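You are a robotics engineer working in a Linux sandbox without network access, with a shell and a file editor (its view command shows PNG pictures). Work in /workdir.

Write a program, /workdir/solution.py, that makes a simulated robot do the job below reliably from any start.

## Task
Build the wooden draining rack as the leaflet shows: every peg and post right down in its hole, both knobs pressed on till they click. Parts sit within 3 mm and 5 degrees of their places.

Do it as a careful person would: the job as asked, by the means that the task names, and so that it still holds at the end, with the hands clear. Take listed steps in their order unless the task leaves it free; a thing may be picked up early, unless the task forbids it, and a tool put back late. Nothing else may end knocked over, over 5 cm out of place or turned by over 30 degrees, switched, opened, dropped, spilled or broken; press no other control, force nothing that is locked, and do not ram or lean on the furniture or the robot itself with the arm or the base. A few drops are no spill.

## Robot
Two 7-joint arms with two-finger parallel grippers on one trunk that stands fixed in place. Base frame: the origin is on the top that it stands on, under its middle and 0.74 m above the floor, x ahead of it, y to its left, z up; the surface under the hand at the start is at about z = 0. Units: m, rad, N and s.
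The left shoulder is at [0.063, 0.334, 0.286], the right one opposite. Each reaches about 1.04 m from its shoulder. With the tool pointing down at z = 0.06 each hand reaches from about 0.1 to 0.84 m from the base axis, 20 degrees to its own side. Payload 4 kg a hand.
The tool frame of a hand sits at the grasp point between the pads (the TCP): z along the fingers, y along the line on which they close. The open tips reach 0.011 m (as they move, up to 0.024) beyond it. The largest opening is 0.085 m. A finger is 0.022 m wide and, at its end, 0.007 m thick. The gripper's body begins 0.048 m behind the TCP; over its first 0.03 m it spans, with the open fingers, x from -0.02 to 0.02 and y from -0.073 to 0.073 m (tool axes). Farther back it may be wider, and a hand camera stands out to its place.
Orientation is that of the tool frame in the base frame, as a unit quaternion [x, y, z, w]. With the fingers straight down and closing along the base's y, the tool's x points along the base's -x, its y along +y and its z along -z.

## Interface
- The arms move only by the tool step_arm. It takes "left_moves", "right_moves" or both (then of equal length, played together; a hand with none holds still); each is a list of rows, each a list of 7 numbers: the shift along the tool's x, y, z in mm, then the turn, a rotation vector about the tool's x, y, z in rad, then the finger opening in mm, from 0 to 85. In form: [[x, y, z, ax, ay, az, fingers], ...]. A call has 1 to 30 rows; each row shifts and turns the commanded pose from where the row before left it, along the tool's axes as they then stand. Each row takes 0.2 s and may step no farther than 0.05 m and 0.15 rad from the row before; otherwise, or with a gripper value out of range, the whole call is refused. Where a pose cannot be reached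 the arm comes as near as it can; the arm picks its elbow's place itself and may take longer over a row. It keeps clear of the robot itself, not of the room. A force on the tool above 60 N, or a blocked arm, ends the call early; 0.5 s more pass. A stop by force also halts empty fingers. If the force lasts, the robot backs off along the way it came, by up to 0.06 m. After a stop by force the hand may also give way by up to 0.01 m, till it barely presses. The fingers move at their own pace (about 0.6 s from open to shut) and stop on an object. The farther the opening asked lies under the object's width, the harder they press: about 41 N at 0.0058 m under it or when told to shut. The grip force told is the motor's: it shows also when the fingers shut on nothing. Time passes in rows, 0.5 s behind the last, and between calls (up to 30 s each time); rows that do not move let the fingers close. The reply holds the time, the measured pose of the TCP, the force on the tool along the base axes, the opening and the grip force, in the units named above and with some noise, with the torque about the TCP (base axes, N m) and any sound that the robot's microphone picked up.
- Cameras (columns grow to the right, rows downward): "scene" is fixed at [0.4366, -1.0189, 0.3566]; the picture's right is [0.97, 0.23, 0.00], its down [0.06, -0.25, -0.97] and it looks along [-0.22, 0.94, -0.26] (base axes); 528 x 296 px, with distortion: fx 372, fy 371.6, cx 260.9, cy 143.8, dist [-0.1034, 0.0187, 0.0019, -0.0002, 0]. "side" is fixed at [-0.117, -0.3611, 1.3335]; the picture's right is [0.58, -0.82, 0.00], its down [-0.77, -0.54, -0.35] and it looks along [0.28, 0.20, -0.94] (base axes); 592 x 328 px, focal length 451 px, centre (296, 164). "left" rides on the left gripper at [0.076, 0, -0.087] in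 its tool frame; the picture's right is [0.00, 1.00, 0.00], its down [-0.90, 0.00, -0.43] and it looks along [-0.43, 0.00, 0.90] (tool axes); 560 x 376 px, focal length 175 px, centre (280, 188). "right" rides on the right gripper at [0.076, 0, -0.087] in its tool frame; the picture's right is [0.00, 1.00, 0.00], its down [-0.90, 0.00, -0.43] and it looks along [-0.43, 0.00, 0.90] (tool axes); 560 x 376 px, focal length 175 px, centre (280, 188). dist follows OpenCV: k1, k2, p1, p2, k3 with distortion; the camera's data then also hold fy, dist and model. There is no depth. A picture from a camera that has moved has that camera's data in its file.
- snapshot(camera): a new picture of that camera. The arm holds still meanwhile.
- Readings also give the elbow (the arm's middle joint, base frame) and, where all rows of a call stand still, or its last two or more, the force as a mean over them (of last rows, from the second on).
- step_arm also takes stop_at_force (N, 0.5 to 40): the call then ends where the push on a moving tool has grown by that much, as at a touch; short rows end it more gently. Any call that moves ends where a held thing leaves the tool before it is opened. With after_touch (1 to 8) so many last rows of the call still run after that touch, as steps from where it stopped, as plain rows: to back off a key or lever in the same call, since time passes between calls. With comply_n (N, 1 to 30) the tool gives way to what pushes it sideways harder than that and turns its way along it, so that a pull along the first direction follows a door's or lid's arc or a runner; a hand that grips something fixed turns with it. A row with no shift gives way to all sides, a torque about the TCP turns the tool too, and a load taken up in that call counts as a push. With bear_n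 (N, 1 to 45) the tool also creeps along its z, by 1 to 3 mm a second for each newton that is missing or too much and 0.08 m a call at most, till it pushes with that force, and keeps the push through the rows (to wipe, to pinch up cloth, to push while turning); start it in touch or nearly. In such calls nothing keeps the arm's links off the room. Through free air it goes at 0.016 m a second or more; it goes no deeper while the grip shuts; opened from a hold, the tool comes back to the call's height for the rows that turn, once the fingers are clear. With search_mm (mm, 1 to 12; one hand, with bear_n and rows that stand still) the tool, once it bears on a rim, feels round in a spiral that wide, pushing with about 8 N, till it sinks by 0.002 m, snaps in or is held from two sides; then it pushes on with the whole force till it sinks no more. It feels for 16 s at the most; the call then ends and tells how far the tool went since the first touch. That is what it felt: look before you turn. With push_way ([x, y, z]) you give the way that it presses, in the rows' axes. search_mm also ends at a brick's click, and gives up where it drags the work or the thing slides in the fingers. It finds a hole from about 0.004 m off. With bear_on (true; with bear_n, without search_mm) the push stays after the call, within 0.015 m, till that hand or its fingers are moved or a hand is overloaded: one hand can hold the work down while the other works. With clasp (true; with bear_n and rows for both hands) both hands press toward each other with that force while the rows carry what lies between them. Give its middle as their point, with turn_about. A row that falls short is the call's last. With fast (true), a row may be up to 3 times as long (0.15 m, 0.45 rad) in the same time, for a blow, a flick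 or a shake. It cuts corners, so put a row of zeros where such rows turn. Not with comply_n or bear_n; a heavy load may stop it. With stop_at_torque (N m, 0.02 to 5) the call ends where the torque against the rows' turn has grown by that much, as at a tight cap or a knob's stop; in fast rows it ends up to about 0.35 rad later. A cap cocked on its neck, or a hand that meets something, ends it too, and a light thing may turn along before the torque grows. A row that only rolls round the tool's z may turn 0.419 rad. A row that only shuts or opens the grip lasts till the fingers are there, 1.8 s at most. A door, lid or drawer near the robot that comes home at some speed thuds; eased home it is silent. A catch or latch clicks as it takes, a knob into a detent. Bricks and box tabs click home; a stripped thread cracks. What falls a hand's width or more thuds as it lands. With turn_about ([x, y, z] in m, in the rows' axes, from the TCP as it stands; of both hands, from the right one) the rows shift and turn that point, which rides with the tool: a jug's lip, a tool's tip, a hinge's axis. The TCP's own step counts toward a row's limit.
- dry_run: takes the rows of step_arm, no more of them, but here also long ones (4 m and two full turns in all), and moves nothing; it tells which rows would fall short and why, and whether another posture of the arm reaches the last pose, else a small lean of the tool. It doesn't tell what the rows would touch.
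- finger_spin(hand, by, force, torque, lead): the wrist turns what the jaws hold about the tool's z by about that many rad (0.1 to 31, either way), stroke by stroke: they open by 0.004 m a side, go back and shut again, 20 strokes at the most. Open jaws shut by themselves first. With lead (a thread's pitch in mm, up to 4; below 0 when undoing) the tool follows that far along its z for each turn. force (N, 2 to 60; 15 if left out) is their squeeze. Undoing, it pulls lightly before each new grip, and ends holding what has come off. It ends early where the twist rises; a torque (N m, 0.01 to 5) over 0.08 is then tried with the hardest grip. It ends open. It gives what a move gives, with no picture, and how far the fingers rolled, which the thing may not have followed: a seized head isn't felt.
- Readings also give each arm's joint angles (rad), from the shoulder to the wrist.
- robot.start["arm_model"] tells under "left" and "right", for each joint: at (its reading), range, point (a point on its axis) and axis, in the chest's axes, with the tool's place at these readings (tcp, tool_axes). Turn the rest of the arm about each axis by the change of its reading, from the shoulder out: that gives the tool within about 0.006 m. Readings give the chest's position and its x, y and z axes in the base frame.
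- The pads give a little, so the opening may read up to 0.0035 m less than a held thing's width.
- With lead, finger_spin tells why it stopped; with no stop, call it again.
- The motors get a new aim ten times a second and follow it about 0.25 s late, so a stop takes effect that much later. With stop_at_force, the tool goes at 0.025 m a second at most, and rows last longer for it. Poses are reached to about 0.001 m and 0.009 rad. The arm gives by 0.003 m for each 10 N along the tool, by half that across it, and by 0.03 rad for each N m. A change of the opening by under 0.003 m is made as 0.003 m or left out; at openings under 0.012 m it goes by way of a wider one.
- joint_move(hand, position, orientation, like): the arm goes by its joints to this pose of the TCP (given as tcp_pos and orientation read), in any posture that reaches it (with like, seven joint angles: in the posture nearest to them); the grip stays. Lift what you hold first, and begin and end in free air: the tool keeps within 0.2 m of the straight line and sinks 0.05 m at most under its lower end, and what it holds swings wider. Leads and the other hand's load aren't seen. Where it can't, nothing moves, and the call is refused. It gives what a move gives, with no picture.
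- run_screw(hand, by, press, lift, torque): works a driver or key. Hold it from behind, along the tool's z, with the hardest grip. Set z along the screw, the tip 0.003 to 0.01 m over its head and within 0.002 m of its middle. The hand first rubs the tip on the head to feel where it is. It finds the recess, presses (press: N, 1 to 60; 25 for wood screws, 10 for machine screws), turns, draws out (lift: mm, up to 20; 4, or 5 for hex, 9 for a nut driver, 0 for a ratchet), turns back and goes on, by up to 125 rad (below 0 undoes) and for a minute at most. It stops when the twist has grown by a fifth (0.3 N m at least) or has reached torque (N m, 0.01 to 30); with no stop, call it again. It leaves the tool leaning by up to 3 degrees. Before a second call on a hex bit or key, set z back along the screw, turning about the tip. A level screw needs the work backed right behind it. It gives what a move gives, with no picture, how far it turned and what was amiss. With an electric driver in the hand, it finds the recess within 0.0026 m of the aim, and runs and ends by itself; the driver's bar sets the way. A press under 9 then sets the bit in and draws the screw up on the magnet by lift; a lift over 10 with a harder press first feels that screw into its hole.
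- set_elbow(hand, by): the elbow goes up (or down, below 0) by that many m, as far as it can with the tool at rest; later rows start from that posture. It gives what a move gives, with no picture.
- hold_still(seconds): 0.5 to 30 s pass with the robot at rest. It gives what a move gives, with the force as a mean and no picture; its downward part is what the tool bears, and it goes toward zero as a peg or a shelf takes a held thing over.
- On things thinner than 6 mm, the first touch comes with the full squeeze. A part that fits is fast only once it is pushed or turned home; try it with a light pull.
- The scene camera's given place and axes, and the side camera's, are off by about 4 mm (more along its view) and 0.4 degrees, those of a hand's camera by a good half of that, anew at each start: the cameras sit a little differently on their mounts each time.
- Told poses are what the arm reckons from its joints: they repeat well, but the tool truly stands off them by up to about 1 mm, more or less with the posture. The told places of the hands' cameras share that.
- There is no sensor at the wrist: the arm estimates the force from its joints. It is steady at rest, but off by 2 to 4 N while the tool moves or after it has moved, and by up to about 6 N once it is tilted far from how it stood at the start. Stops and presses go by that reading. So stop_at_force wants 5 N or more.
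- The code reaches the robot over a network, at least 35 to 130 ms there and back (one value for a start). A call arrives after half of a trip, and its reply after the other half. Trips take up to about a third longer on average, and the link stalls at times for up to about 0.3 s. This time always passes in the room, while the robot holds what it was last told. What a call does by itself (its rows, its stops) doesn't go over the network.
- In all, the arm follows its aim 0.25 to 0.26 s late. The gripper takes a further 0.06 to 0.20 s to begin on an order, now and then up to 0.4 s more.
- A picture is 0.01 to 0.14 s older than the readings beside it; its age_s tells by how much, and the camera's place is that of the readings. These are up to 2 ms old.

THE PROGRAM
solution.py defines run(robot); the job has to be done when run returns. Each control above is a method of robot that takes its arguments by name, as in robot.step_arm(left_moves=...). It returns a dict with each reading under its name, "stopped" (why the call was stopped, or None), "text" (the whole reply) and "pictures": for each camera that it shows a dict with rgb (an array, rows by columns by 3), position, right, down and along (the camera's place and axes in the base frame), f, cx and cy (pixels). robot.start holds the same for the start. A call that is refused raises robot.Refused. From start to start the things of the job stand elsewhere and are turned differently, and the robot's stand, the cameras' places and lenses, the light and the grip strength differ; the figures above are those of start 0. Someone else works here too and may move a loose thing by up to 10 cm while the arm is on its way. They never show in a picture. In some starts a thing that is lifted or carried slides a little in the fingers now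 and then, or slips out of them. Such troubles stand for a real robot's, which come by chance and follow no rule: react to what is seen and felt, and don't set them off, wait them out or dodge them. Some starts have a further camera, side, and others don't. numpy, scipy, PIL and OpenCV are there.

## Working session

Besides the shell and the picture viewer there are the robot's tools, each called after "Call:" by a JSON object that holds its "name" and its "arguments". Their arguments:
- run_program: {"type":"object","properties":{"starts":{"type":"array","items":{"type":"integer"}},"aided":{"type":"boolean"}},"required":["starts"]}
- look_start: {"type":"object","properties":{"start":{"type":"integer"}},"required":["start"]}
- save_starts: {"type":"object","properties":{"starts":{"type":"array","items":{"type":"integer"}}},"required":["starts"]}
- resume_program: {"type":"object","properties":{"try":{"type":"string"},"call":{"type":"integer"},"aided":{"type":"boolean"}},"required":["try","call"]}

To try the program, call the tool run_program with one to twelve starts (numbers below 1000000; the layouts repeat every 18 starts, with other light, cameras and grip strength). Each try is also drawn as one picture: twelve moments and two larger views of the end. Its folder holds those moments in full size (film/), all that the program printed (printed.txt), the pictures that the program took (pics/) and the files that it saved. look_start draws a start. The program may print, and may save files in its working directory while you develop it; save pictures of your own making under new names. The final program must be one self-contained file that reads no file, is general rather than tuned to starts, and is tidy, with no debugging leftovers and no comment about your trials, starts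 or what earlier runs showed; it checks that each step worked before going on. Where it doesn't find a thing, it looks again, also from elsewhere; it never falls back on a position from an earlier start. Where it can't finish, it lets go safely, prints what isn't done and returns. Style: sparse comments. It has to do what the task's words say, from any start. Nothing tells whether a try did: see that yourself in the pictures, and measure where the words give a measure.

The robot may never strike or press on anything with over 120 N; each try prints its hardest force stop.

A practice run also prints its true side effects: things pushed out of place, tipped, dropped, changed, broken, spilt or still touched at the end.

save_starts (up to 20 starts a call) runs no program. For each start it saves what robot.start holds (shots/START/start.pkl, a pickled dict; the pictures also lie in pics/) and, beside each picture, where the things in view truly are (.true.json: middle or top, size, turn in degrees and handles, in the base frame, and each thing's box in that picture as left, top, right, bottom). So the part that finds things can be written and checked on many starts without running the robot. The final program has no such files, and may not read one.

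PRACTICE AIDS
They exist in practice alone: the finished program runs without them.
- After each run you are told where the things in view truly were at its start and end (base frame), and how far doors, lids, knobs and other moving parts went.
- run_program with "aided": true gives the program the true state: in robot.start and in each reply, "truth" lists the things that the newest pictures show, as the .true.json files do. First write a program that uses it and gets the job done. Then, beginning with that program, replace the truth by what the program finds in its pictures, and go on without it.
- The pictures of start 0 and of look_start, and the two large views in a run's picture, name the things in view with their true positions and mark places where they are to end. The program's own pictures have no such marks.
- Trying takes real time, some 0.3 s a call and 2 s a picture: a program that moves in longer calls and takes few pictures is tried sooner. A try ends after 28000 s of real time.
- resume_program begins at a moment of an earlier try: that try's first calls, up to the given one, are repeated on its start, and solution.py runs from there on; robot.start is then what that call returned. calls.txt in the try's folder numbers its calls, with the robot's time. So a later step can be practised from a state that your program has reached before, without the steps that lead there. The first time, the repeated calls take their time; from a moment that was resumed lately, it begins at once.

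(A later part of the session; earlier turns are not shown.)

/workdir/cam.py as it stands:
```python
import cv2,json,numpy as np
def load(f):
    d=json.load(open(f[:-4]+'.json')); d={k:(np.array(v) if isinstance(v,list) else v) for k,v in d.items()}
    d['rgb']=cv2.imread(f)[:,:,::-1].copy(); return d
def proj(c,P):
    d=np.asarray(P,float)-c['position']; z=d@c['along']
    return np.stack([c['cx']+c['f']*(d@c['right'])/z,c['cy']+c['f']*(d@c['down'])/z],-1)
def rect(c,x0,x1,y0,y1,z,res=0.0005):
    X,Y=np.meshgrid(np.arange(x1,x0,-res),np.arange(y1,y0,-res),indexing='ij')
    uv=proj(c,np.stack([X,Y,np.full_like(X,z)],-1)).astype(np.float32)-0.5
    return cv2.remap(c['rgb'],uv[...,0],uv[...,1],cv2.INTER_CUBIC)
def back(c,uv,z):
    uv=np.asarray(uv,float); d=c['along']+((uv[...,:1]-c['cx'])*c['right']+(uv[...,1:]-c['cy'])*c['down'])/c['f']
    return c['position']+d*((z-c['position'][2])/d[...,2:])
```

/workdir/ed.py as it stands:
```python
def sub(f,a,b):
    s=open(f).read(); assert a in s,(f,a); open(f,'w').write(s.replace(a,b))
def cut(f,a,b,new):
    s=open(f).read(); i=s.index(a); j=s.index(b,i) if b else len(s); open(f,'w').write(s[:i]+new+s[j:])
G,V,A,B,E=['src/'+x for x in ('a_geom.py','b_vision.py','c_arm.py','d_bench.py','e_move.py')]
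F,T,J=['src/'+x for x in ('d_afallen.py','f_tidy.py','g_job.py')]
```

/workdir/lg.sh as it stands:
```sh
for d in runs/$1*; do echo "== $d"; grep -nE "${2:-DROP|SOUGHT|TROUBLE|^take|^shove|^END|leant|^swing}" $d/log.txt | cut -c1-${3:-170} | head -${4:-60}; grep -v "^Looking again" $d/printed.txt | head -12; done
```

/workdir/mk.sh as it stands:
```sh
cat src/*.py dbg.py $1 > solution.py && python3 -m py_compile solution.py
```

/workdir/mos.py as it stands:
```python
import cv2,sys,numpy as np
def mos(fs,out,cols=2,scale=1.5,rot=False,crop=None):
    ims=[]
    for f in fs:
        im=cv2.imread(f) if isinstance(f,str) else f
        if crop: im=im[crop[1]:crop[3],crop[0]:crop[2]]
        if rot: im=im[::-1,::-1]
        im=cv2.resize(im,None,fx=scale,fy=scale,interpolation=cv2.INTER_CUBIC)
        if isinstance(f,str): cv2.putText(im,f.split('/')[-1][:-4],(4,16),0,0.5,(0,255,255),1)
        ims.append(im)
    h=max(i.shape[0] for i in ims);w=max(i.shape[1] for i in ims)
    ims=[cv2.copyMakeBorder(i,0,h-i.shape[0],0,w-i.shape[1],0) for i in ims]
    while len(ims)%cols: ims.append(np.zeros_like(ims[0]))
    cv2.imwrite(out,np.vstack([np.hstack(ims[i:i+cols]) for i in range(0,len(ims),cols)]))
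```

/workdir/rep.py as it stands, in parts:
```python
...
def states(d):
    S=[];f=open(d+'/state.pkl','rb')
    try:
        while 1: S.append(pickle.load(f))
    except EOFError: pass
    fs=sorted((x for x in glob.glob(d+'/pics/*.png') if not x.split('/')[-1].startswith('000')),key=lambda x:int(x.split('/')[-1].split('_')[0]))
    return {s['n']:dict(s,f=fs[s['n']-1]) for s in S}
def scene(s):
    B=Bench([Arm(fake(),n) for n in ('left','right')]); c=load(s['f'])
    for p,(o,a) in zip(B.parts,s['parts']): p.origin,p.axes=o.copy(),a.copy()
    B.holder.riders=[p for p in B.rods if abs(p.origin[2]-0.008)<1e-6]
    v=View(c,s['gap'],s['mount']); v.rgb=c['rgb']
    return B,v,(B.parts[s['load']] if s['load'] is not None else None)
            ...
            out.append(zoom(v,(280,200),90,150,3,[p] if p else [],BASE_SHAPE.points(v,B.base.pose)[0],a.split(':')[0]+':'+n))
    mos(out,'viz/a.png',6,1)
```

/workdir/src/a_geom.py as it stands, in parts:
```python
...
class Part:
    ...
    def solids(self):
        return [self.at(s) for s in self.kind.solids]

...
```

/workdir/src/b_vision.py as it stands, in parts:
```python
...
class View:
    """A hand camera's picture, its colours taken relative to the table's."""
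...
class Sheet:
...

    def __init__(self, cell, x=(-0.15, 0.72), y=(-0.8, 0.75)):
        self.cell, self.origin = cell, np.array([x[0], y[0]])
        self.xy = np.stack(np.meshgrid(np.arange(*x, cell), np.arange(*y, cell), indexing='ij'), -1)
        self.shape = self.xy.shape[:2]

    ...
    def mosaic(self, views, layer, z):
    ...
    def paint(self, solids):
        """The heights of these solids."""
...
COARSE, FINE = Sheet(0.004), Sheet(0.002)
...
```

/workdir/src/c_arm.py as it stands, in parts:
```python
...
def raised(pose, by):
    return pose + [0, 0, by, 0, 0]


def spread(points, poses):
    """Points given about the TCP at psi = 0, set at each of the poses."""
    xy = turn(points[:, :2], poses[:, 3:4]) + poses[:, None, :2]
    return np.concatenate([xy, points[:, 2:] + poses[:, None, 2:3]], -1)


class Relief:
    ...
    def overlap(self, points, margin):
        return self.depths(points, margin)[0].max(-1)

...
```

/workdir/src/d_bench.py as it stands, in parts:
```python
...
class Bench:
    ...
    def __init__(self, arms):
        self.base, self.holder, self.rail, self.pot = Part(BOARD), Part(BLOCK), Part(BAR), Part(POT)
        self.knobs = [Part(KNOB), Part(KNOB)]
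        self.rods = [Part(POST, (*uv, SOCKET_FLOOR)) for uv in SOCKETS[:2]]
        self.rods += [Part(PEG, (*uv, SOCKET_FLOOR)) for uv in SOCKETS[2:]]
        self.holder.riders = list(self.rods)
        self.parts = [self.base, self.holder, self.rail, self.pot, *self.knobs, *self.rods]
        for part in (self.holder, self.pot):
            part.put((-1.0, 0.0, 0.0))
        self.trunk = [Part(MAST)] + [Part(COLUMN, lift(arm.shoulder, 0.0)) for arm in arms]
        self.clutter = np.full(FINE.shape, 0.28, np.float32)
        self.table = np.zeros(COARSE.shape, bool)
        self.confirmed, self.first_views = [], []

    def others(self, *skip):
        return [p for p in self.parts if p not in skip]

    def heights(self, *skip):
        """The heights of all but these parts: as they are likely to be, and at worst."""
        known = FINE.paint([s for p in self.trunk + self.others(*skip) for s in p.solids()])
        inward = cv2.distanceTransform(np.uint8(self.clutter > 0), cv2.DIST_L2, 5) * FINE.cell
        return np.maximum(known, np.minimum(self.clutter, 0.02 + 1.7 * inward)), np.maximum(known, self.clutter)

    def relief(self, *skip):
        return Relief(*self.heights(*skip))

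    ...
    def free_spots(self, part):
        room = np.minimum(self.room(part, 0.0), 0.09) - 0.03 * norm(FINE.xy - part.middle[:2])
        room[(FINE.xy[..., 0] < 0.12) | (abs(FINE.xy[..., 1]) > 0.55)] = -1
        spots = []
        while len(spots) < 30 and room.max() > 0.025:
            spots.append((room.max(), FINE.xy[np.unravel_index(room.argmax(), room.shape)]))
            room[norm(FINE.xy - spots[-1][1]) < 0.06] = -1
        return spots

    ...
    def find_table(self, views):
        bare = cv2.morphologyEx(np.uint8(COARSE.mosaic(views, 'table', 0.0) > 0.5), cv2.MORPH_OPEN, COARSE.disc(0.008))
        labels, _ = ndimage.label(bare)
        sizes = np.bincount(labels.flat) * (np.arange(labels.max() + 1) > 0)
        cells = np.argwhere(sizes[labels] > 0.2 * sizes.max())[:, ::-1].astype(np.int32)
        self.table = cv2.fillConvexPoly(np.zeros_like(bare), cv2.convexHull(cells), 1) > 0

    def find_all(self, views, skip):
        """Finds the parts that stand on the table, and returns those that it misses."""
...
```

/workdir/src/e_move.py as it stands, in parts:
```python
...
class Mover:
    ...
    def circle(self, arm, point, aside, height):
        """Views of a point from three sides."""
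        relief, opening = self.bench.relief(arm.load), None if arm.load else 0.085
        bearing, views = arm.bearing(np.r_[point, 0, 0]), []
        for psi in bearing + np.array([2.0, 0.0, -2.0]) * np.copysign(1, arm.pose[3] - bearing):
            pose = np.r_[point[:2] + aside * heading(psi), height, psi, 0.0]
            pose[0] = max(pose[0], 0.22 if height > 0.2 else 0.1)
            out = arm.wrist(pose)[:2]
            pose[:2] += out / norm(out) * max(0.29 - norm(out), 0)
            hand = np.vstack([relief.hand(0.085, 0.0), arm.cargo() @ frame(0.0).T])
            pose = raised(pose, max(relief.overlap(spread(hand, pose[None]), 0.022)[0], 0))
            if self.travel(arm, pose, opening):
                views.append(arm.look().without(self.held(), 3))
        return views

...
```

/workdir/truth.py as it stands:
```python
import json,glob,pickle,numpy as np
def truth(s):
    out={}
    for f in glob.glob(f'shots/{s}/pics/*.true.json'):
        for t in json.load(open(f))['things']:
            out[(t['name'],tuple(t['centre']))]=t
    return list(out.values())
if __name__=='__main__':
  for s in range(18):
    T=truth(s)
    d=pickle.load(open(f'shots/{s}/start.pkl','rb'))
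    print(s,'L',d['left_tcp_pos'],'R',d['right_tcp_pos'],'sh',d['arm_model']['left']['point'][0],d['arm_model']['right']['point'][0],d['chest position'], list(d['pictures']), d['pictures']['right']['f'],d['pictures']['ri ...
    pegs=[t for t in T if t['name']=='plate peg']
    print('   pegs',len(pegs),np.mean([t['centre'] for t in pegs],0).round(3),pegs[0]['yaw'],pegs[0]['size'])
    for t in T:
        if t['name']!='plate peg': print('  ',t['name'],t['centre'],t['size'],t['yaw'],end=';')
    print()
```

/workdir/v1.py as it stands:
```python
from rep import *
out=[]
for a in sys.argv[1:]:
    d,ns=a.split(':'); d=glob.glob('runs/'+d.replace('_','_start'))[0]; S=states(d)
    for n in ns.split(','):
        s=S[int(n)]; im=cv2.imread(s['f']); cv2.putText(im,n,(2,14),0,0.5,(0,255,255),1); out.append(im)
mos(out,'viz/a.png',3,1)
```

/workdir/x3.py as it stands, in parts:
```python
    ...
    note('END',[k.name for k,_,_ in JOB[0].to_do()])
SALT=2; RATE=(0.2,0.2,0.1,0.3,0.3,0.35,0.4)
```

View /workdir/runs/023_start420/film.png

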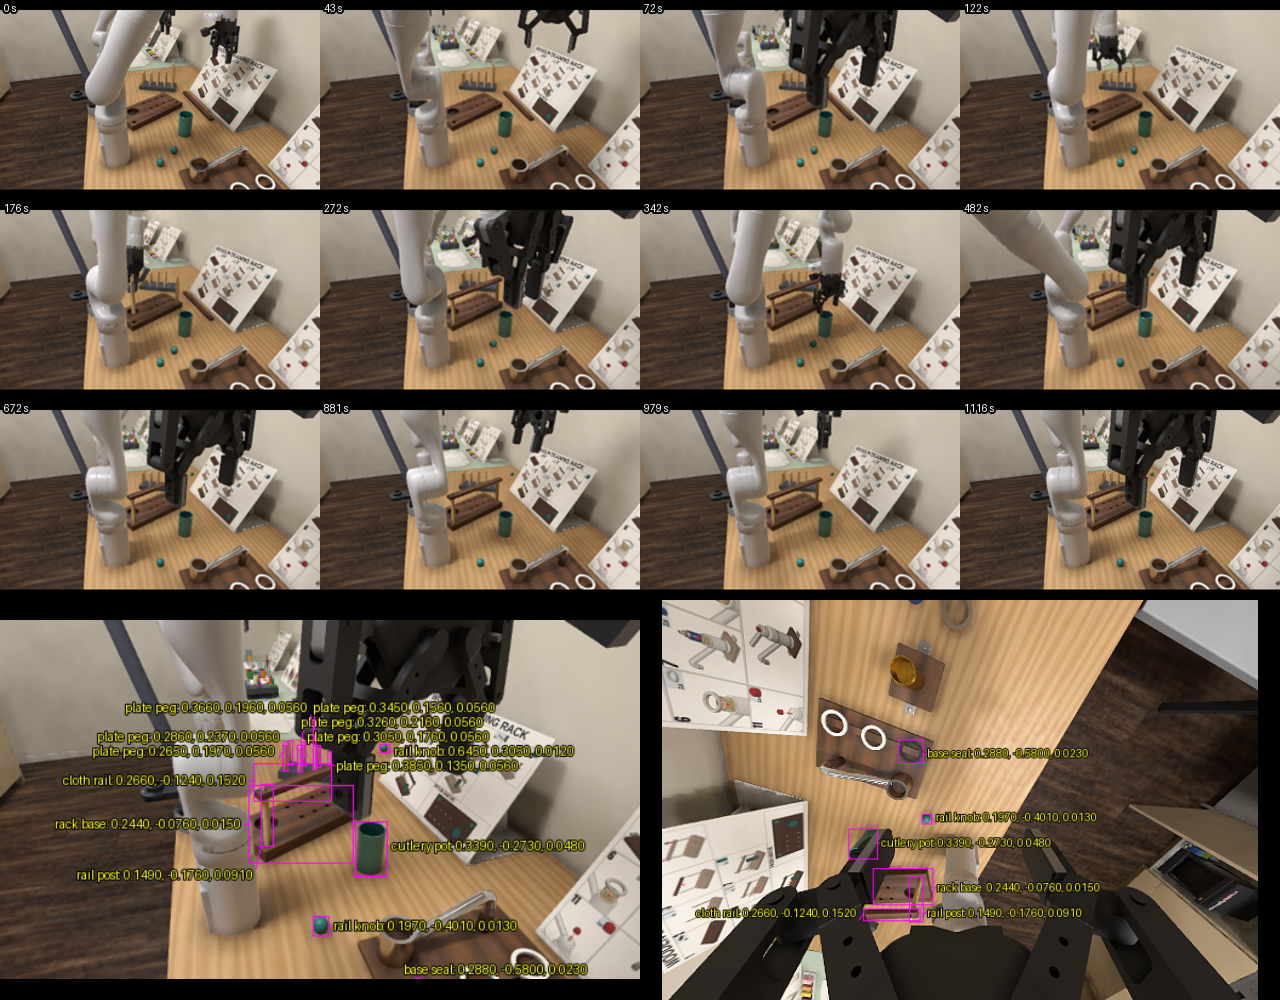

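```bash
cd /workdir && cat t3.py | head -30; cat dev.py; ls -d runs/*/state.pkl | sed 's/runs\///; s/\/state.pkl//' | awk -F'_start' '{print $2%18, $0}' | sort -n | awk '{a[$1]=a[$1]" "$2} END{for(k in a) print k, a[k]}' | sort -n; ls -d runs/007*
```

```text
from dev import *
import dev
dev.VERBOSE=len(sys.argv)>1
for d in sorted(glob.glob('runs/007*')+glob.glob('runs/01[013]_*')):
    s=int(d.split('start')[1]);N=things(s)
    if len(sys.argv)>1 and sys.argv[1] not in d: continue
    fs=sorted(glob.glob(d+'/pics/*t.png'))[2:]
    if '007' in d: fs=fs[0:4]+fs[7:11]
    V=[View(load(f),0.085,np.zeros(6)) for f in fs[:8]]
    t0=time.time(); B=Bench([Arm(fake(s),n) for n in ('left','right')])
    m=[p.kind.name for p in B.find_all(V,[])]; t1=time.time()
    def e(p,nm): return round(1000*min(norm(p.origin[:2]-t['centre'][:2]) for t in N[nm]))
    print(s,m,'b',e(B.base,'rack base'),np.degrees(wrap(B.base.pose[2]-tp(N['rack base'][0])[2])).round(1),'r',e(B.rail,'cloth rail'),'p',e(B.pot,'cutlery pot'),'k',*[e(k,'rail knob') for k in B.knobs],'posts',*[e(k,'rail post') for k in B.rods[:2]],'t',round(t1-t0),end=' | ')
import glob,json,sys,time,cv2,numpy as np,pickle,types
from cam import load
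from mos import mos
from truth import truth
OFFLINE=True
for f in sorted(glob.glob('src/*.py'))+['dbg.py']: exec(compile(open(f).read(),f,'exec'))
def things(s):
    N={}
    for t in truth(s%18): N.setdefault(t['name'],[]).append(t)
    return N
def tp(t): return np.array([*t['centre'][:2],np.radians(t['yaw'])])
def fake(s=0): return types.SimpleNamespace(start=pickle.load(open(f'shots/{s%18}/start.pkl','rb')))
0  010_start18 011_start108 022_start396
1  010_start19 016_start1 018_start19 021_start19 022_start397
2  013_start200 014_start200 016_start2 018_start20 023_start416
3  013_start201 014_start201 016_start3 021_start21 023_start417
4  013_start202 016_start4 023_start418
5  010_start23 011_start113 022_start401
6  010_start24 013_start204 017_start6 023_start420
7  010_start25 011_start115 013_start115 014_start115 017_start7 021_start25 022_start403
8  017_start8
9  013_start207 017_start9
10  017_start10
11  011_start101 021_start29 022_start407
12  010_start30 011_start120 013_start120 014_start120 017_start12 022_start408
14  011_start104 013_start104 014_start302
15  014_start303
16  014_start304
17  014_start305
runs/007_start18
runs/007_start19
runs/007_start23
runs/007_start25
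runs/007_start26
runs/007_start30
runs/007_start35
runs/007_start45
```

```bash
cd /workdir && sed -i 's/def __init__(self, cell, x=(-0.15, 0.72), y=(-0.8, 0.75)):/def __init__(self, cell, x=(-0.15, 0.85), y=(-0.8, 0.75)):/' src/b_vision.py && cat > t22.py <<'EOF'
from rep import *
runs='022_start396 022_start397 023_start416 023_start417 023_start418 022_start401 023_start420 022_start403 017_start8 017_start9 017_start10 022_start407 022_start408 014_start302 014_start303 014_start304 014_start305'.split()
out=[]
for r in runs:
    S=states('runs/'+r); m={S[k]['arm']:S[k]['mount'] for k in sorted(S)}
    V=[]
    for k in range(1,9):
        c=load(S[k]['f']); v=View(c,S[k]['gap'],m[S[k]['arm']]); v.R,v.G,v.Bl=np.float32(np.moveaxis(c['rgb'][...,:3],-1,0)); V.append(v)
    B=scene(S[15])[0]; B.find_table(V)
    im=np.uint8(np.stack([COARSE.mosaic(V,l,0.0) for l in ('Bl','G','R')],-1))
    im[B.table&~ndimage.binary_erosion(B.table,border_value=1)]=(0,0,255)
    im=np.ascontiguousarray(im[::-1,::-1]); cv2.putText(im,'%s %.3f'%(int(r.split('start')[1])%18,COARSE.xy[B.table][:,0].max()),(5,240),0,0.6,(0,255,0),2); out.append(im)
mos(out,'viz/a.png',4,1)
EOF
python3 t22.py
```

```text
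(no output)
```

View /workdir/viz/a.png

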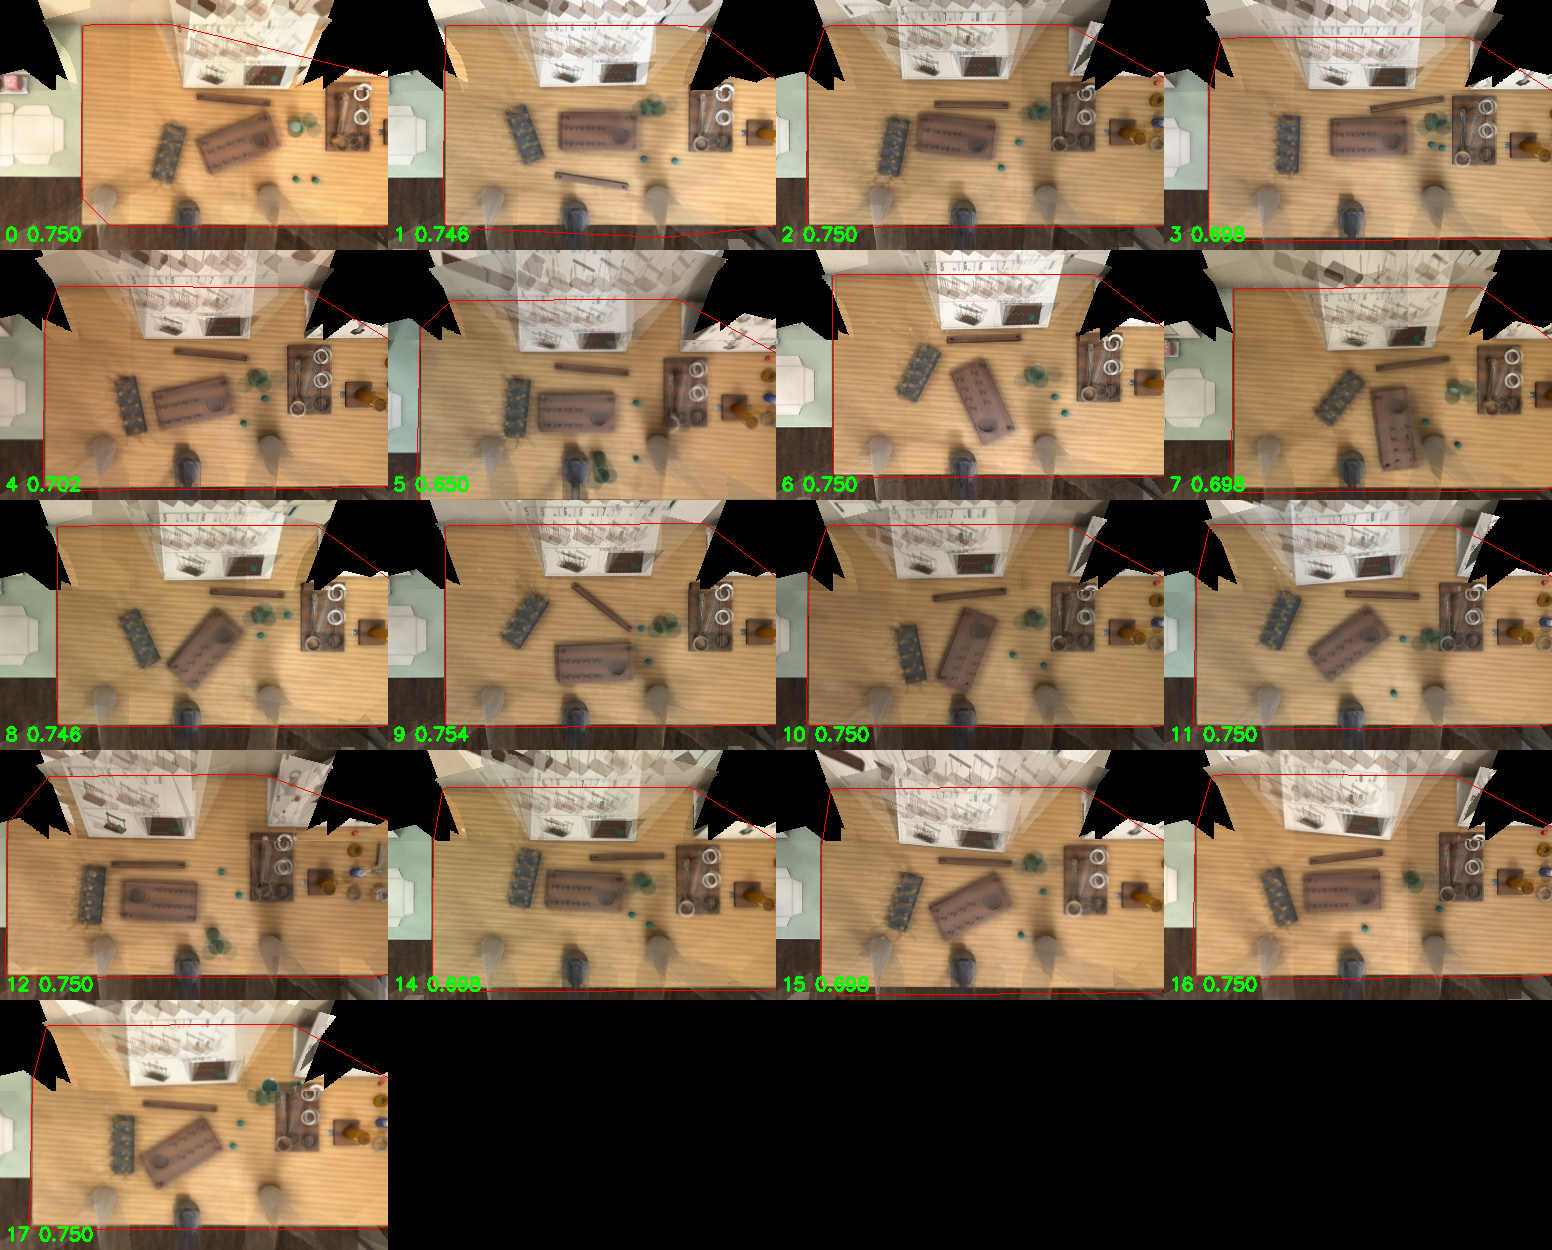

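```bash
cd /workdir && cat > /tmp/e.py <<'EOF'
from ed import *
sub(V,"x=(-0.15, 0.85)","x=(-0.15, 0.8)")
sub(B,"        self.table = np.zeros(COARSE.shape, bool)\n","        self.table, self.wall = np.zeros(COARSE.shape, bool), np.inf\n")
sub(B,"cv2.convexHull(cells), 1) > 0\n","cv2.convexHull(cells), 1) > 0\n        self.wall = COARSE.xy[self.table][:, 0].max()\n")
sub(B,"        known = FINE.paint([s for p in self.trunk + self.others(*skip) for s in p.solids()])\n","        known = FINE.paint([s for p in self.trunk + self.others(*skip) for s in p.solids()])\n        known[FINE.xy[..., 0] >= self.wall] = 1.0\n")
sub(B,"room[(FINE.xy[..., 0] < 0.12) | (abs(FINE.xy[..., 1]) > 0.55)] = -1","room[(FINE.xy[..., 0] < 0.12) | (FINE.xy[..., 0] > self.wall - 0.17) | (abs(FINE.xy[..., 1]) > 0.55)] = -1")
sub(E,"""            pose = raised(pose, max(relief.overlap(spread(hand, pose[None]), 0.022)[0], 0))
""","""            pose[0] -= max(spread(hand, pose[None])[..., 0].max() + 0.035 - self.bench.wall, 0)
            pose = raised(pose, max(relief.overlap(spread(hand, pose[None]), 0.022)[0], 0))
""")
sub('x3.py',"SALT=2; RATE=(0.2,0.2,0.1,0.3,0.3,0.35,0.4)","SALT=3; RATE=(0.3,0.3,0.1,0.5,0.5,0.3,0.7)")
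EOF
PYTHONPATH=. python3 /tmp/e.py && sh mk.sh x3.py
```

```text
(no output)
```

Call:
{"name": "run_program", "arguments": {"starts": [427,419,422,423], "aided": true}}

```text
start 427: the program ran to its end; ended at 756 s after 408 calls; force stops 0; side effects: none; picture: runs/024_start427/film.png
truly, at the start (base frame, m): rack base middle [0.243, -0.004, 0.015], turned -34.0 degrees; plate peg middle [0.252, 0.209, 0.056], turned -86.0 degrees; plate peg middle [0.249, 0.253, 0.056], turned -86.0 degrees; plate peg middle [0.297, 0.212, 0.056], turned -86.0 degrees; plate peg middle [0.294, 0.257, 0.056], turned -86.0 degrees; plate peg middle [0.342, 0.215, 0.056], turned -86.0 degrees; plate peg middle [0.339, 0.26, 0.056], turned -86.0 degrees; plate peg middle [0.387, 0.218, 0.056], turned -86.0 degrees; plate peg middle [0.384, 0.263, 0.056], turned -86.0 degrees; rail post middle [0.432, 0.221, 0.089], turned -86.0 degrees; rail post middle [0.428, 0.266, 0.089], turned -86.0 degrees; cloth rail middle [0.487, -0.079, 0.007], turned -87.0 degrees; cutlery pot middle [0.34, -0.262, 0.048], turned 14.0 degrees; rail knob middle [0.326, -0.181, 0.013], turned -158.0 degrees; rail knob middle [0.207, -0.226, 0.013], turned -71.0 degrees; peg holder middle [0.34, 0.237, 0.012], turned -86.0 degrees
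truly, at the end (base frame, m): rack base middle [0.243, -0.004, 0.015], turned -34.0 degrees; plate peg middle [0.252, 0.209, 0.056], turned -86.0 degrees; plate peg middle [0.249, 0.254, 0.056], turned -86.0 degrees; plate peg middle [0.297, 0.212, 0.056], turned -86.0 degrees; plate peg middle [0.294, 0.257, 0.056], turned -86.0 degrees; plate peg middle [0.342, 0.215, 0.056], turned -86.0 degrees; plate peg middle [0.339, 0.26, 0.056], turned -86.0 degrees; plate peg middle [0.387, 0.218, 0.056], turned -86.0 degrees; plate peg middle [0.384, 0.263, 0.056], turned -86.0 degrees; rail post middle [0.167, 0.111, 0.091], turned 32.0 degrees; rail post middle [0.378, -0.033, 0.091], turned 9.0 degrees; cloth rail middle [0.273, 0.038, 0.152], turned -34.0 degrees; cutlery pot middle [0.34, -0.262, 0.048], turned 14.0 degrees; rail knob middle [0.23, -0.198, 0.013], turned -172.0 degrees; rail knob middle [0.207, -0.226, 0.013], turned -71.0 degrees; plinth ring middle [0.273, -0.765, 0.007], turned -90.0 degrees
truly, parts that move: white pizza box lid flap turns from 90 (shut) to 0 (open) degrees: 0 at the start, 0 to 0 on the way, 0 at the end
Looking again: the post was dropped on purpose
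Looking again: the post was dropped on purpose
Looking again: the knob was dropped on purpose
Not done (cannot find the knob). Still to fit: knob, knob, peg, peg, peg, peg, peg, peg, peg, peg, pot.

start 419: the program ran to its end; ended at 1576 s after 855 calls; force stops 0; side effects: none; picture: runs/024_start419/film.png
truly, at the start (base frame, m): rack base middle [0.203, -0.006, 0.015], turned -90.0 degrees; plate peg middle [0.129, 0.218, 0.056], turned -96.0 degrees; plate peg middle [0.134, 0.263, 0.056], turned -96.0 degrees; plate peg middle [0.174, 0.213, 0.056], turned -96.0 degrees; plate peg middle [0.179, 0.258, 0.056], turned -96.0 degrees; plate peg middle [0.219, 0.209, 0.056], turned -96.0 degrees; plate peg middle [0.223, 0.253, 0.056], turned -96.0 degrees; plate peg middle [0.264, 0.204, 0.056], turned -96.0 degrees; plate peg middle [0.268, 0.249, 0.056], turned -96.0 degrees; rail post middle [0.308, 0.199, 0.089], turned -96.0 degrees; rail post middle [0.313, 0.244, 0.089], turned -96.0 degrees; cloth rail middle [0.368, -0.065, 0.007], turned 84.0 degrees; cutlery pot middle [0.019, -0.094, 0.048], turned 105.0 degrees; rail knob middle [0.237, -0.241, 0.013], turned 124.0 degrees; rail knob middle [0.018, -0.241, 0.013], turned -47.0 degrees; rack leaflet middle [0.537, 0.01, 0.133], turned -90.0 degrees
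truly, at the end (base frame, m): rack base middle [0.203, -0.006, 0.015], turned -90.0 degrees; plate peg middle [0.129, 0.218, 0.056], turned -96.0 degrees; plate peg middle [0.134, 0.263, 0.056], turned -96.0 degrees; plate peg middle [0.174, 0.213, 0.056], turned -96.0 degrees; plate peg middle [0.179, 0.258, 0.056], turned -96.0 degrees; plate peg middle [0.355, 0.101, 0.048], turned -124.0 degrees; plate peg middle [0.223, 0.253, 0.056], turned -96.0 degrees; plate peg middle [0.35, -0.206, 0.048], turned -159.0 degrees; plate peg middle [0.268, 0.249, 0.056], turned -96.0 degrees; rail post middle [0.255, 0.122, 0.091], turned -88.0 degrees; rail post middle [0.255, -0.134, 0.091], turned 7.0 degrees; cloth rail middle [0.256, -0.005, 0.152], turned 90.0 degrees; cutlery pot middle [0.019, -0.094, 0.048], turned 105.0 degrees; rail knob middle [0.237, -0.241, 0.013], turned 124.0 degrees; rail knob middle [0.249, 0.169, 0.012], turned 153.0 degrees; tap cartridge middle [0.258, -0.765, 0.034], turned -90.0 degrees
truly, parts that move: white pizza box lid flap turns from 90 (shut) to 0 (open) degrees: 0 at the start, 0 to 0 on the way, 0 at the end
Looking again: the post was dropped on purpose
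Looking again: the knob was dropped on purpose
Looking again: the knob does not go onto its post
Looking again: the knob does not go onto its post
Looking again: the knob does not go onto its post
Looking again: the knob does not click
Not done (no hand gets at the knob). Still to fit: knob, knob, peg, peg, peg, peg, peg, peg, peg, peg, pot.

start 422: the program ran to its end; ended at 1219 s after 745 calls; force stops 0; side effects: none; picture: runs/024_start422/film.png
truly, at the start (base frame, m): rack base middle [0.253, -0.07, 0.015], turned -41.0 degrees; plate peg middle [0.221, 0.131, 0.056], turned -65.0 degrees; plate peg middle [0.202, 0.172, 0.056], turned -65.0 degrees; plate peg middle [0.262, 0.15, 0.056], turned -65.0 degrees; plate peg middle [0.243, 0.191, 0.056], turned -65.0 degrees; plate peg middle [0.303, 0.169, 0.056], turned -65.0 degrees; plate peg middle [0.284, 0.21, 0.056], turned -65.0 degrees; plate peg middle [0.344, 0.188, 0.056], turned -65.0 degrees; plate peg middle [0.325, 0.229, 0.056], turned -65.0 degrees; rail post middle [0.384, 0.207, 0.089], turned -65.0 degrees; rail post middle [0.365, 0.247, 0.089], turned -65.0 degrees; cloth rail middle [0.473, -0.236, 0.007], turned 87.0 degrees; cutlery pot middle [0.377, -0.285, 0.048], turned 72.0 degrees; rail knob middle [0.306, -0.289, 0.013], turned -45.0 degrees; rail knob middle [0.386, -0.397, 0.013], turned 158.0 degrees; rack leaflet middle [0.623, -0.116, 0.133], turned -89.0 degrees
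truly, at the end (base frame, m): rack base middle [0.253, -0.07, 0.015], turned -41.0 degrees; plate peg middle [0.197, -0.082, 0.058], turned -136.0 degrees; plate peg middle [0.227, -0.108, 0.058], turned 89.0 degrees; plate peg middle [0.136, -0.029, 0.058], turned -135.0 degrees; plate peg middle [0.166, -0.056, 0.058], turned -143.0 degrees; plate peg middle [0.234, -0.038, 0.058], turned -164.0 degrees; plate peg middle [0.265, -0.064, 0.058], turned 147.0 degrees; plate peg middle [0.174, 0.015, 0.058], turned -177.0 degrees; plate peg middle [0.204, -0.012, 0.058], turned 146.0 degrees; rail post middle [0.19, 0.054, 0.091], turned 85.0 degrees; rail post middle [0.384, -0.114, 0.091], turned -120.0 degrees; cloth rail middle [0.287, -0.031, 0.152], turned 140.0 degrees; cutlery pot middle [0.305, -0.141, 0.058], turned 137.0 degrees; rail knob middle [0.384, -0.114, 0.172], turned 169.0 degrees; rail knob middle [0.19, 0.054, 0.172], turned -40.0 degrees; base seal middle [0.288, -0.58, 0.023], turned -90.0 degrees
truly, parts that move: white pizza box right lid wing turns from 90 (shut) to 0 (open) degrees: 0 at the start, 0 to 0 on the way, 0 at the end
Looking again: the rail was dropped on purpose
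Looking again: the knob was dropped on purpose
Looking again: the peg was dropped on purpose
Looking again: the pot was dropped on purpose

start 423: the program ran to its end; ended at 398 s after 245 calls; force stops 0; side effects: none; picture: runs/024_start423/film.png
truly, at the start (base frame, m): rack base middle [0.202, -0.075, 0.015], turned -88.0 degrees; plate peg middle [0.279, 0.228, 0.056], turned -123.0 degrees; plate peg middle [0.304, 0.266, 0.056], turned -123.0 degrees; plate peg middle [0.317, 0.204, 0.056], turned -123.0 degrees; plate peg middle [0.341, 0.241, 0.056], turned -123.0 degrees; plate peg middle [0.355, 0.179, 0.056], turned -123.0 degrees; plate peg middle [0.379, 0.217, 0.056], turned -123.0 degrees; plate peg middle [0.393, 0.155, 0.056], turned -123.0 degrees; plate peg middle [0.417, 0.193, 0.056], turned -123.0 degrees; rail post middle [0.43, 0.13, 0.089], turned -123.0 degrees; rail post middle [0.455, 0.168, 0.089], turned -123.0 degrees; cloth rail middle [0.416, -0.106, 0.007], turned -128.0 degrees; cutlery pot middle [0.341, -0.341, 0.048], turned -5.0 degrees; rail knob middle [0.201, -0.288, 0.013], turned -114.0 degrees; rail knob middle [0.334, -0.262, 0.013], turned -98.0 degrees; peg holder middle [0.367, 0.198, 0.012], turned -123.0 degrees
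truly, at the end (base frame, m): rack base middle [0.202, -0.075, 0.015], turned -88.0 degrees; plate peg middle [0.279, 0.228, 0.056], turned -123.0 degrees; plate peg middle [0.304, 0.266, 0.056], turned -123.0 degrees; plate peg middle [0.317, 0.204, 0.056], turned -123.0 degrees; plate peg middle [0.341, 0.241, 0.056], turned -123.0 degrees; plate peg middle [0.355, 0.179, 0.056], turned -123.0 degrees; plate peg middle [0.379, 0.217, 0.056], turned -123.0 degrees; plate peg middle [0.393, 0.155, 0.056], turned -123.0 degrees; plate peg middle [0.417, 0.193, 0.056], turned -123.0 degrees; rail post middle [0.249, 0.055, 0.091], turned -99.0 degrees; rail post middle [0.259, -0.201, 0.091], turned -171.0 degrees; cloth rail middle [0.254, -0.074, 0.152], turned -88.0 degrees; cutlery pot middle [0.341, -0.341, 0.048], turned -5.0 degrees; rail knob middle [0.178, -0.151, 0.022], turned -122.0 degrees; rail knob middle [0.367, -0.275, 0.013], turned -65.0 degrees; base seal middle [0.288, -0.58, 0.023], turned -90.0 degrees
truly, parts that move: white pizza box lid flap turns from 90 (shut) to 0 (open) degrees: 0 at the start, 0 to 0 on the way, 0 at the end
Looking again: the rail was dropped on purpose
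Looking again: the knob was dropped on purpose
Not done (no hand gets at the knob). Still to fit: knob, knob, peg, peg, peg, peg, peg, peg, peg, peg, pot.
```

```bash
cd /workdir && sh lg.sh 024 "DROP|SOUGHT|TROUBLE [^t]|TROUBLE the [a-z]* [^w]|^take|^set|^shove|^END|leant" 150 40
```

```text
== runs/024_start419
1:PLANNED DROPS (1 3 7 13)
148:DROP post 10 12 [0.331 0.029 0.070]
174:SOUGHT post looks 23-28 uv [0.007 0.108] z 0.008 lean 90 (true 90 err (-1.000 -1.000 0.000))
175:take post 10.165 right 0.034 [0.320 0.018 0.025 1.276 0.000] [0.320 0.018 0.049 1.276 0.000]
183:set post 15.584 [0.422 -0.309 0.025 -1.253 0.004]
214:SOUGHT post looks 29-34 uv [0.274 0.208] z 0.008 lean 90 (true 90 err (0.000 -1.000 0.000))
215:take post 2.324 right 0.034 [0.420 -0.302 0.027 1.888 0.600] [0.420 -0.302 0.051 1.888 0.600]
224:set post -3.621 [0.167 0.425 0.057 2.349 -0.972]
260:SOUGHT post looks 35-40 uv [-0.447 -0.047] z 0.081 lean 0 (true 0 err (-1.000 2.000 -1.000))
366:DROP knob 3 15 [0.017 -0.240 0.216]
421:SOUGHT knob looks 54-60 uv [0.258 -0.078] z 0.012 lean 89 (true 88 err (-0.000 -2.000 0.000))
422:take knob 12.588 left 0.042 [0.134 -0.264 0.027 -3.314 -0.600] [0.134 -0.264 0.051 -3.314 -0.600]
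437:take knob 13.295 left 0.042 [0.132 -0.264 0.028 -0.173 0.450] [0.132 -0.264 0.052 -0.173 0.450]
442:take knob 13.592 left 0.042 [0.134 -0.264 0.027 -0.173 0.600] [0.134 -0.264 0.051 -0.173 0.600]
447:take knob 13.986 left 0.042 [0.136 -0.265 0.026 -3.314 -0.750] [0.136 -0.265 0.050 -3.314 -0.750]
452:take knob 14.568 left 0.032 [0.134 -0.264 0.027 -3.314 -0.600] [0.134 -0.264 0.051 -3.314 -0.600]
457:take knob 14.852 left 0.032 [0.134 -0.264 0.027 -0.173 0.600] [0.134 -0.264 0.051 -0.173 0.600]
462:take knob 15.255 left 0.032 [0.132 -0.264 0.028 -0.173 0.450] [0.132 -0.264 0.052 -0.173 0.450]
467:take knob 15.926 left 0.032 [0.136 -0.265 0.026 -3.314 -0.750] [0.136 -0.265 0.050 -3.314 -0.750]
472:take knob 17.276 left 0.042 [0.138 -0.265 0.024 -3.314 -0.900] [0.138 -0.265 0.048 -3.314 -0.900]
477:take knob 17.355 left 0.042 [0.129 -0.264 0.029 -0.173 0.300] [0.129 -0.264 0.053 -0.173 0.300]
482:take knob 19.236 left 0.032 [0.138 -0.265 0.024 -3.314 -0.900] [0.138 -0.265 0.048 -3.314 -0.900]
487:take knob 19.275 left 0.032 [0.129 -0.264 0.029 -0.173 0.300] [0.129 -0.264 0.053 -0.173 0.300]
493:shove knob 4.263 left [0.104 -0.250 0.028 -2.529 -0.600] [0.039 -0.007 0.000]
553:SOUGHT knob looks 61-67 uv [0.261 -0.039] z 0.012 lean 89 (true 87 err (0.000 -1.000 0.000))
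554:take knob 10.281 right 0.042 [0.173 -0.266 0.027 -0.051 0.600] [0.173 -0.266 0.051 -0.051 0.600]
563:set knob 12.424 [0.356 -0.155 0.027 -1.544 0.574]
592:SOUGHT knob looks 68-73 uv [0.142 0.152] z 0.012 lean 89 (true 88 err (-0.000 -1.000 0.000))
593:take knob 1.016 right 0.042 [0.354 -0.139 0.028 1.622 0.450] [0.354 -0.139 0.052 1.622 0.450]
602:set knob 9.926 [0.355 -0.075 0.028 1.635 0.467]
632:SOUGHT knob looks 74-79 uv [0.081 0.152] z 0.013 lean 0 (true 88 err (0.000 -3.000 1.000))
680:TROUBLE the knob does not go onto its post
762:TROUBLE the knob does not go onto its post
763:set knob -4.707 [0.354 -0.208 0.030 -0.398 0.152]
793:SOUGHT knob looks 101-106 uv [0.199 0.149] z 0.013 lean 0 (true 87 err (-2.000 -0.000 1.000))
841:TROUBLE the knob does not go onto its post
946:TROUBLE the knob does not click
970:SOUGHT knob looks 132-137 uv [-0.175 0.046] z 0.012 lean 89 (true 89 err (-1.000 -0.000 0.000))
971:take peg 0.510 right 0.030 [0.263 0.205 0.108 1.203 0.000] [0.263 0.205 0.132 1.203 0.000]
979:set peg -4.613 [0.351 -0.206 0.100 0.102 0.002]
Not done (no hand gets at the knob). Still to fit: knob, knob, peg, peg, peg, peg, peg, peg, peg, peg, pot.
== runs/024_start422
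1:PLANNED DROPS (2 4 12 13)
188:DROP rail 6 10 [0.440 -0.216 0.230]
217:SOUGHT rail looks 29-34 uv [0.280 0.018] z 0.007 lean 0 (true 0 err (1.000 -3.000 0.000))
312:DROP knob 8 10 [0.282 -0.161 0.072]
339:SOUGHT knob looks 47-52 uv [0.046 -0.157] z 0.013 lean 0 (true 0 err (-1.000 -1.000 -0.000))
657:DROP peg 3 16 [0.226 0.100 0.139]
681:SOUGHT peg looks 102-107 uv [-0.115 0.096] z 0.006 lean 90 (true 90 err (1.000 -1.000 0.000))
682:take peg 2.136 left 0.030 [0.273 0.067 0.027 -0.242 0.600] [0.273 0.067 0.051 -0.242 0.600]
690:set peg -4.754 [0.407 0.041 0.093 -2.341 -0.970]
721:SOUGHT peg looks 108-113 uv [0.042 0.164] z 0.048 lean 0 (true 0 err (-0.000 0.000 -1.000))
769:DROP pot 6 11 [0.241 -0.170 0.079]
811:SOUGHT pot looks 120-126 uv [0.175 -0.202] z 0.028 lean 90 (true 90 err (0.000 -0.000 -0.000))
812:take pot 9.512 right 0.073 [0.230 -0.349 0.031 0.503 0.450] [0.230 -0.349 0.055 0.503 0.450]
820:set pot 9.225 [0.380 0.048 0.031 -1.080 0.449]
851:SOUGHT pot looks 127-132 uv [0.043 0.163] z 0.028 lean 90 (true 90 err (1.000 -2.000 -0.000))
852:take pot 1.138 right 0.073 [0.378 0.051 0.031 2.053 0.600] [0.378 0.051 0.055 2.053 0.600]
861:set pot -5.140 [0.435 -0.011 0.077 -0.804 -0.971]
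893:SOUGHT pot looks 133-138 uv [0.105 0.161] z 0.048 lean 0 (true 0 err (1.000 -2.000 -1.000))
974:END ()
== runs/024_start423
1:PLANNED DROPS (2 3 4 5 6 9 13)
224:DROP rail 11 15 [0.280 -0.090 0.192]
250:SOUGHT rail looks 35-40 uv [0.056 0.105] z 0.007 lean 0 (true 0 err (-1.000 -1.000 0.000))
300:DROP knob 10 12 [0.230 -0.162 0.190]
326:SOUGHT knob looks 48-53 uv [0.076 -0.030] z 0.022 lean 89 (true 0 err (-192.000 123.000 9.000))
332:END (knob knob peg peg peg peg peg peg peg peg pot)
Not done (no hand gets at the knob). Still to fit: knob, knob, peg, peg, peg, peg, peg, peg, peg, peg, pot.
== runs/024_start427
1:PLANNED DROPS (0 1 3 5 7 9 11)
112:DROP post 12 13 [0.353 0.132 0.075]
139:SOUGHT post looks 17-22 uv [-0.057 0.089] z 0.008 lean 90 (true 90 err (1.000 -1.000 0.000))
140:take post 14.898 right 0.024 [0.307 0.071 0.025 -0.459 0.000] [0.307 0.071 0.049 -0.459 0.000]
148:set post 11.634 [0.613 -0.341 0.025 -1.007 0.003]
180:SOUGHT post looks 23-28 uv [0.433 -0.043] z 0.008 lean 90 (true 90 err (2.000 -1.000 0.000))
181:take post 2.091 right 0.034 [0.550 -0.244 0.027 2.133 0.600] [0.550 -0.244 0.051 2.133 0.600]
190:set post -5.058 [0.564 -0.268 0.127 -1.011 -0.971]
219:SOUGHT post looks 29-34 uv [0.434 -0.042] z 0.081 lean 0 (true 0 err (1.000 -1.000 -1.000))
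272:DROP post 12 15 [0.392 -0.010 0.075]
297:SOUGHT post looks 41-46 uv [0.146 0.080] z 0.036 lean 69 (true 69 err (-0.000 2.000 0.000))
298:take post 0.277 left 0.034 [0.391 -0.053 0.065 -2.121 0.150] [0.391 -0.053 0.089 -2.121 0.150]
306:set post -4.756 [0.163 -0.132 0.126 -2.681 -1.053]
335:SOUGHT post looks 47-52 uv [-0.003 -0.163] z 0.081 lean 0 (true 0 err (-0.000 1.000 -1.000))
415:DROP knob 1 11 [0.311 -0.167 0.071]
499:SOUGHT knob looks 64-83 uv [0.167 -0.101] z 0.013 lean 0 (true 0 err (93.000 19.000 -0.000))
503:END (knob knob peg peg peg peg peg peg peg peg pot)
Not done (cannot find the knob). Still to fit: knob, knob, peg, peg, peg, peg, peg, peg, peg, peg, pot.
```

```bash
cd /workdir && sed -n '400,503p' runs/024_start427/log.txt | grep -v "^      \|dry" | cut -c1-230; python3 v1.py 024_427:64,65,66,67
```

```text
plan knob 45.012 left 0.042 [0.327 -0.178 0.030 1.310 0.150] [0.163 0.114 0.189 -3.719 0.150]
    look#62 l
   sight knob [-2.029 0.579 0.000] 1.000
    look#63 l
   sight knob [0.174 0.129 0.000] 0.912
DROP knob 1 11 [0.311 -0.167 0.071]
TROUBLE the knob was dropped on purpose
    look#64 l
    look#65 l
    look#66 l
   hunt knob 3 ((0.277 [0.323 -0.179 0.013] [-0.000 0.000]) (0.001 [0.164 0.114 0.171] [-0.000 0.000]) (0.001 [0.339 -0.247 0.013] [-0.739 2.760]))
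    look#67 l
    look#68 l
    look#69 l
   hunt knob 6 ()
    look#70 l
    look#71 l
    look#72 l
    look#73 l
    look#74 r
    look#75 r
    look#76 r
    look#77 r
   hunt knob 14 ((-0.009 [0.171 0.118 0.171] [-0.000 0.000]) (-0.081 [0.557 -0.061 0.013] [0.163 2.760]) (-0.144 [0.231 -0.197 0.013] [0.000 0.000]))
    look#78 r
    look#79 r
    look#80 r
    look#81 l
    look#82 l
    look#83 l
   hunt knob 20 ((-0.025 [0.168 0.115 0.171] [-0.000 0.000]) (-0.070 [0.556 -0.061 0.012] [-1.518 1.550]) (-0.144 [0.231 -0.197 0.013] [0.000 0.000]))
SOUGHT knob looks 64-83 uv [0.167 -0.101] z 0.013 lean 0 (true 0 err (93.000 19.000 -0.000))
END (knob knob peg peg peg peg peg peg peg peg pot)
```

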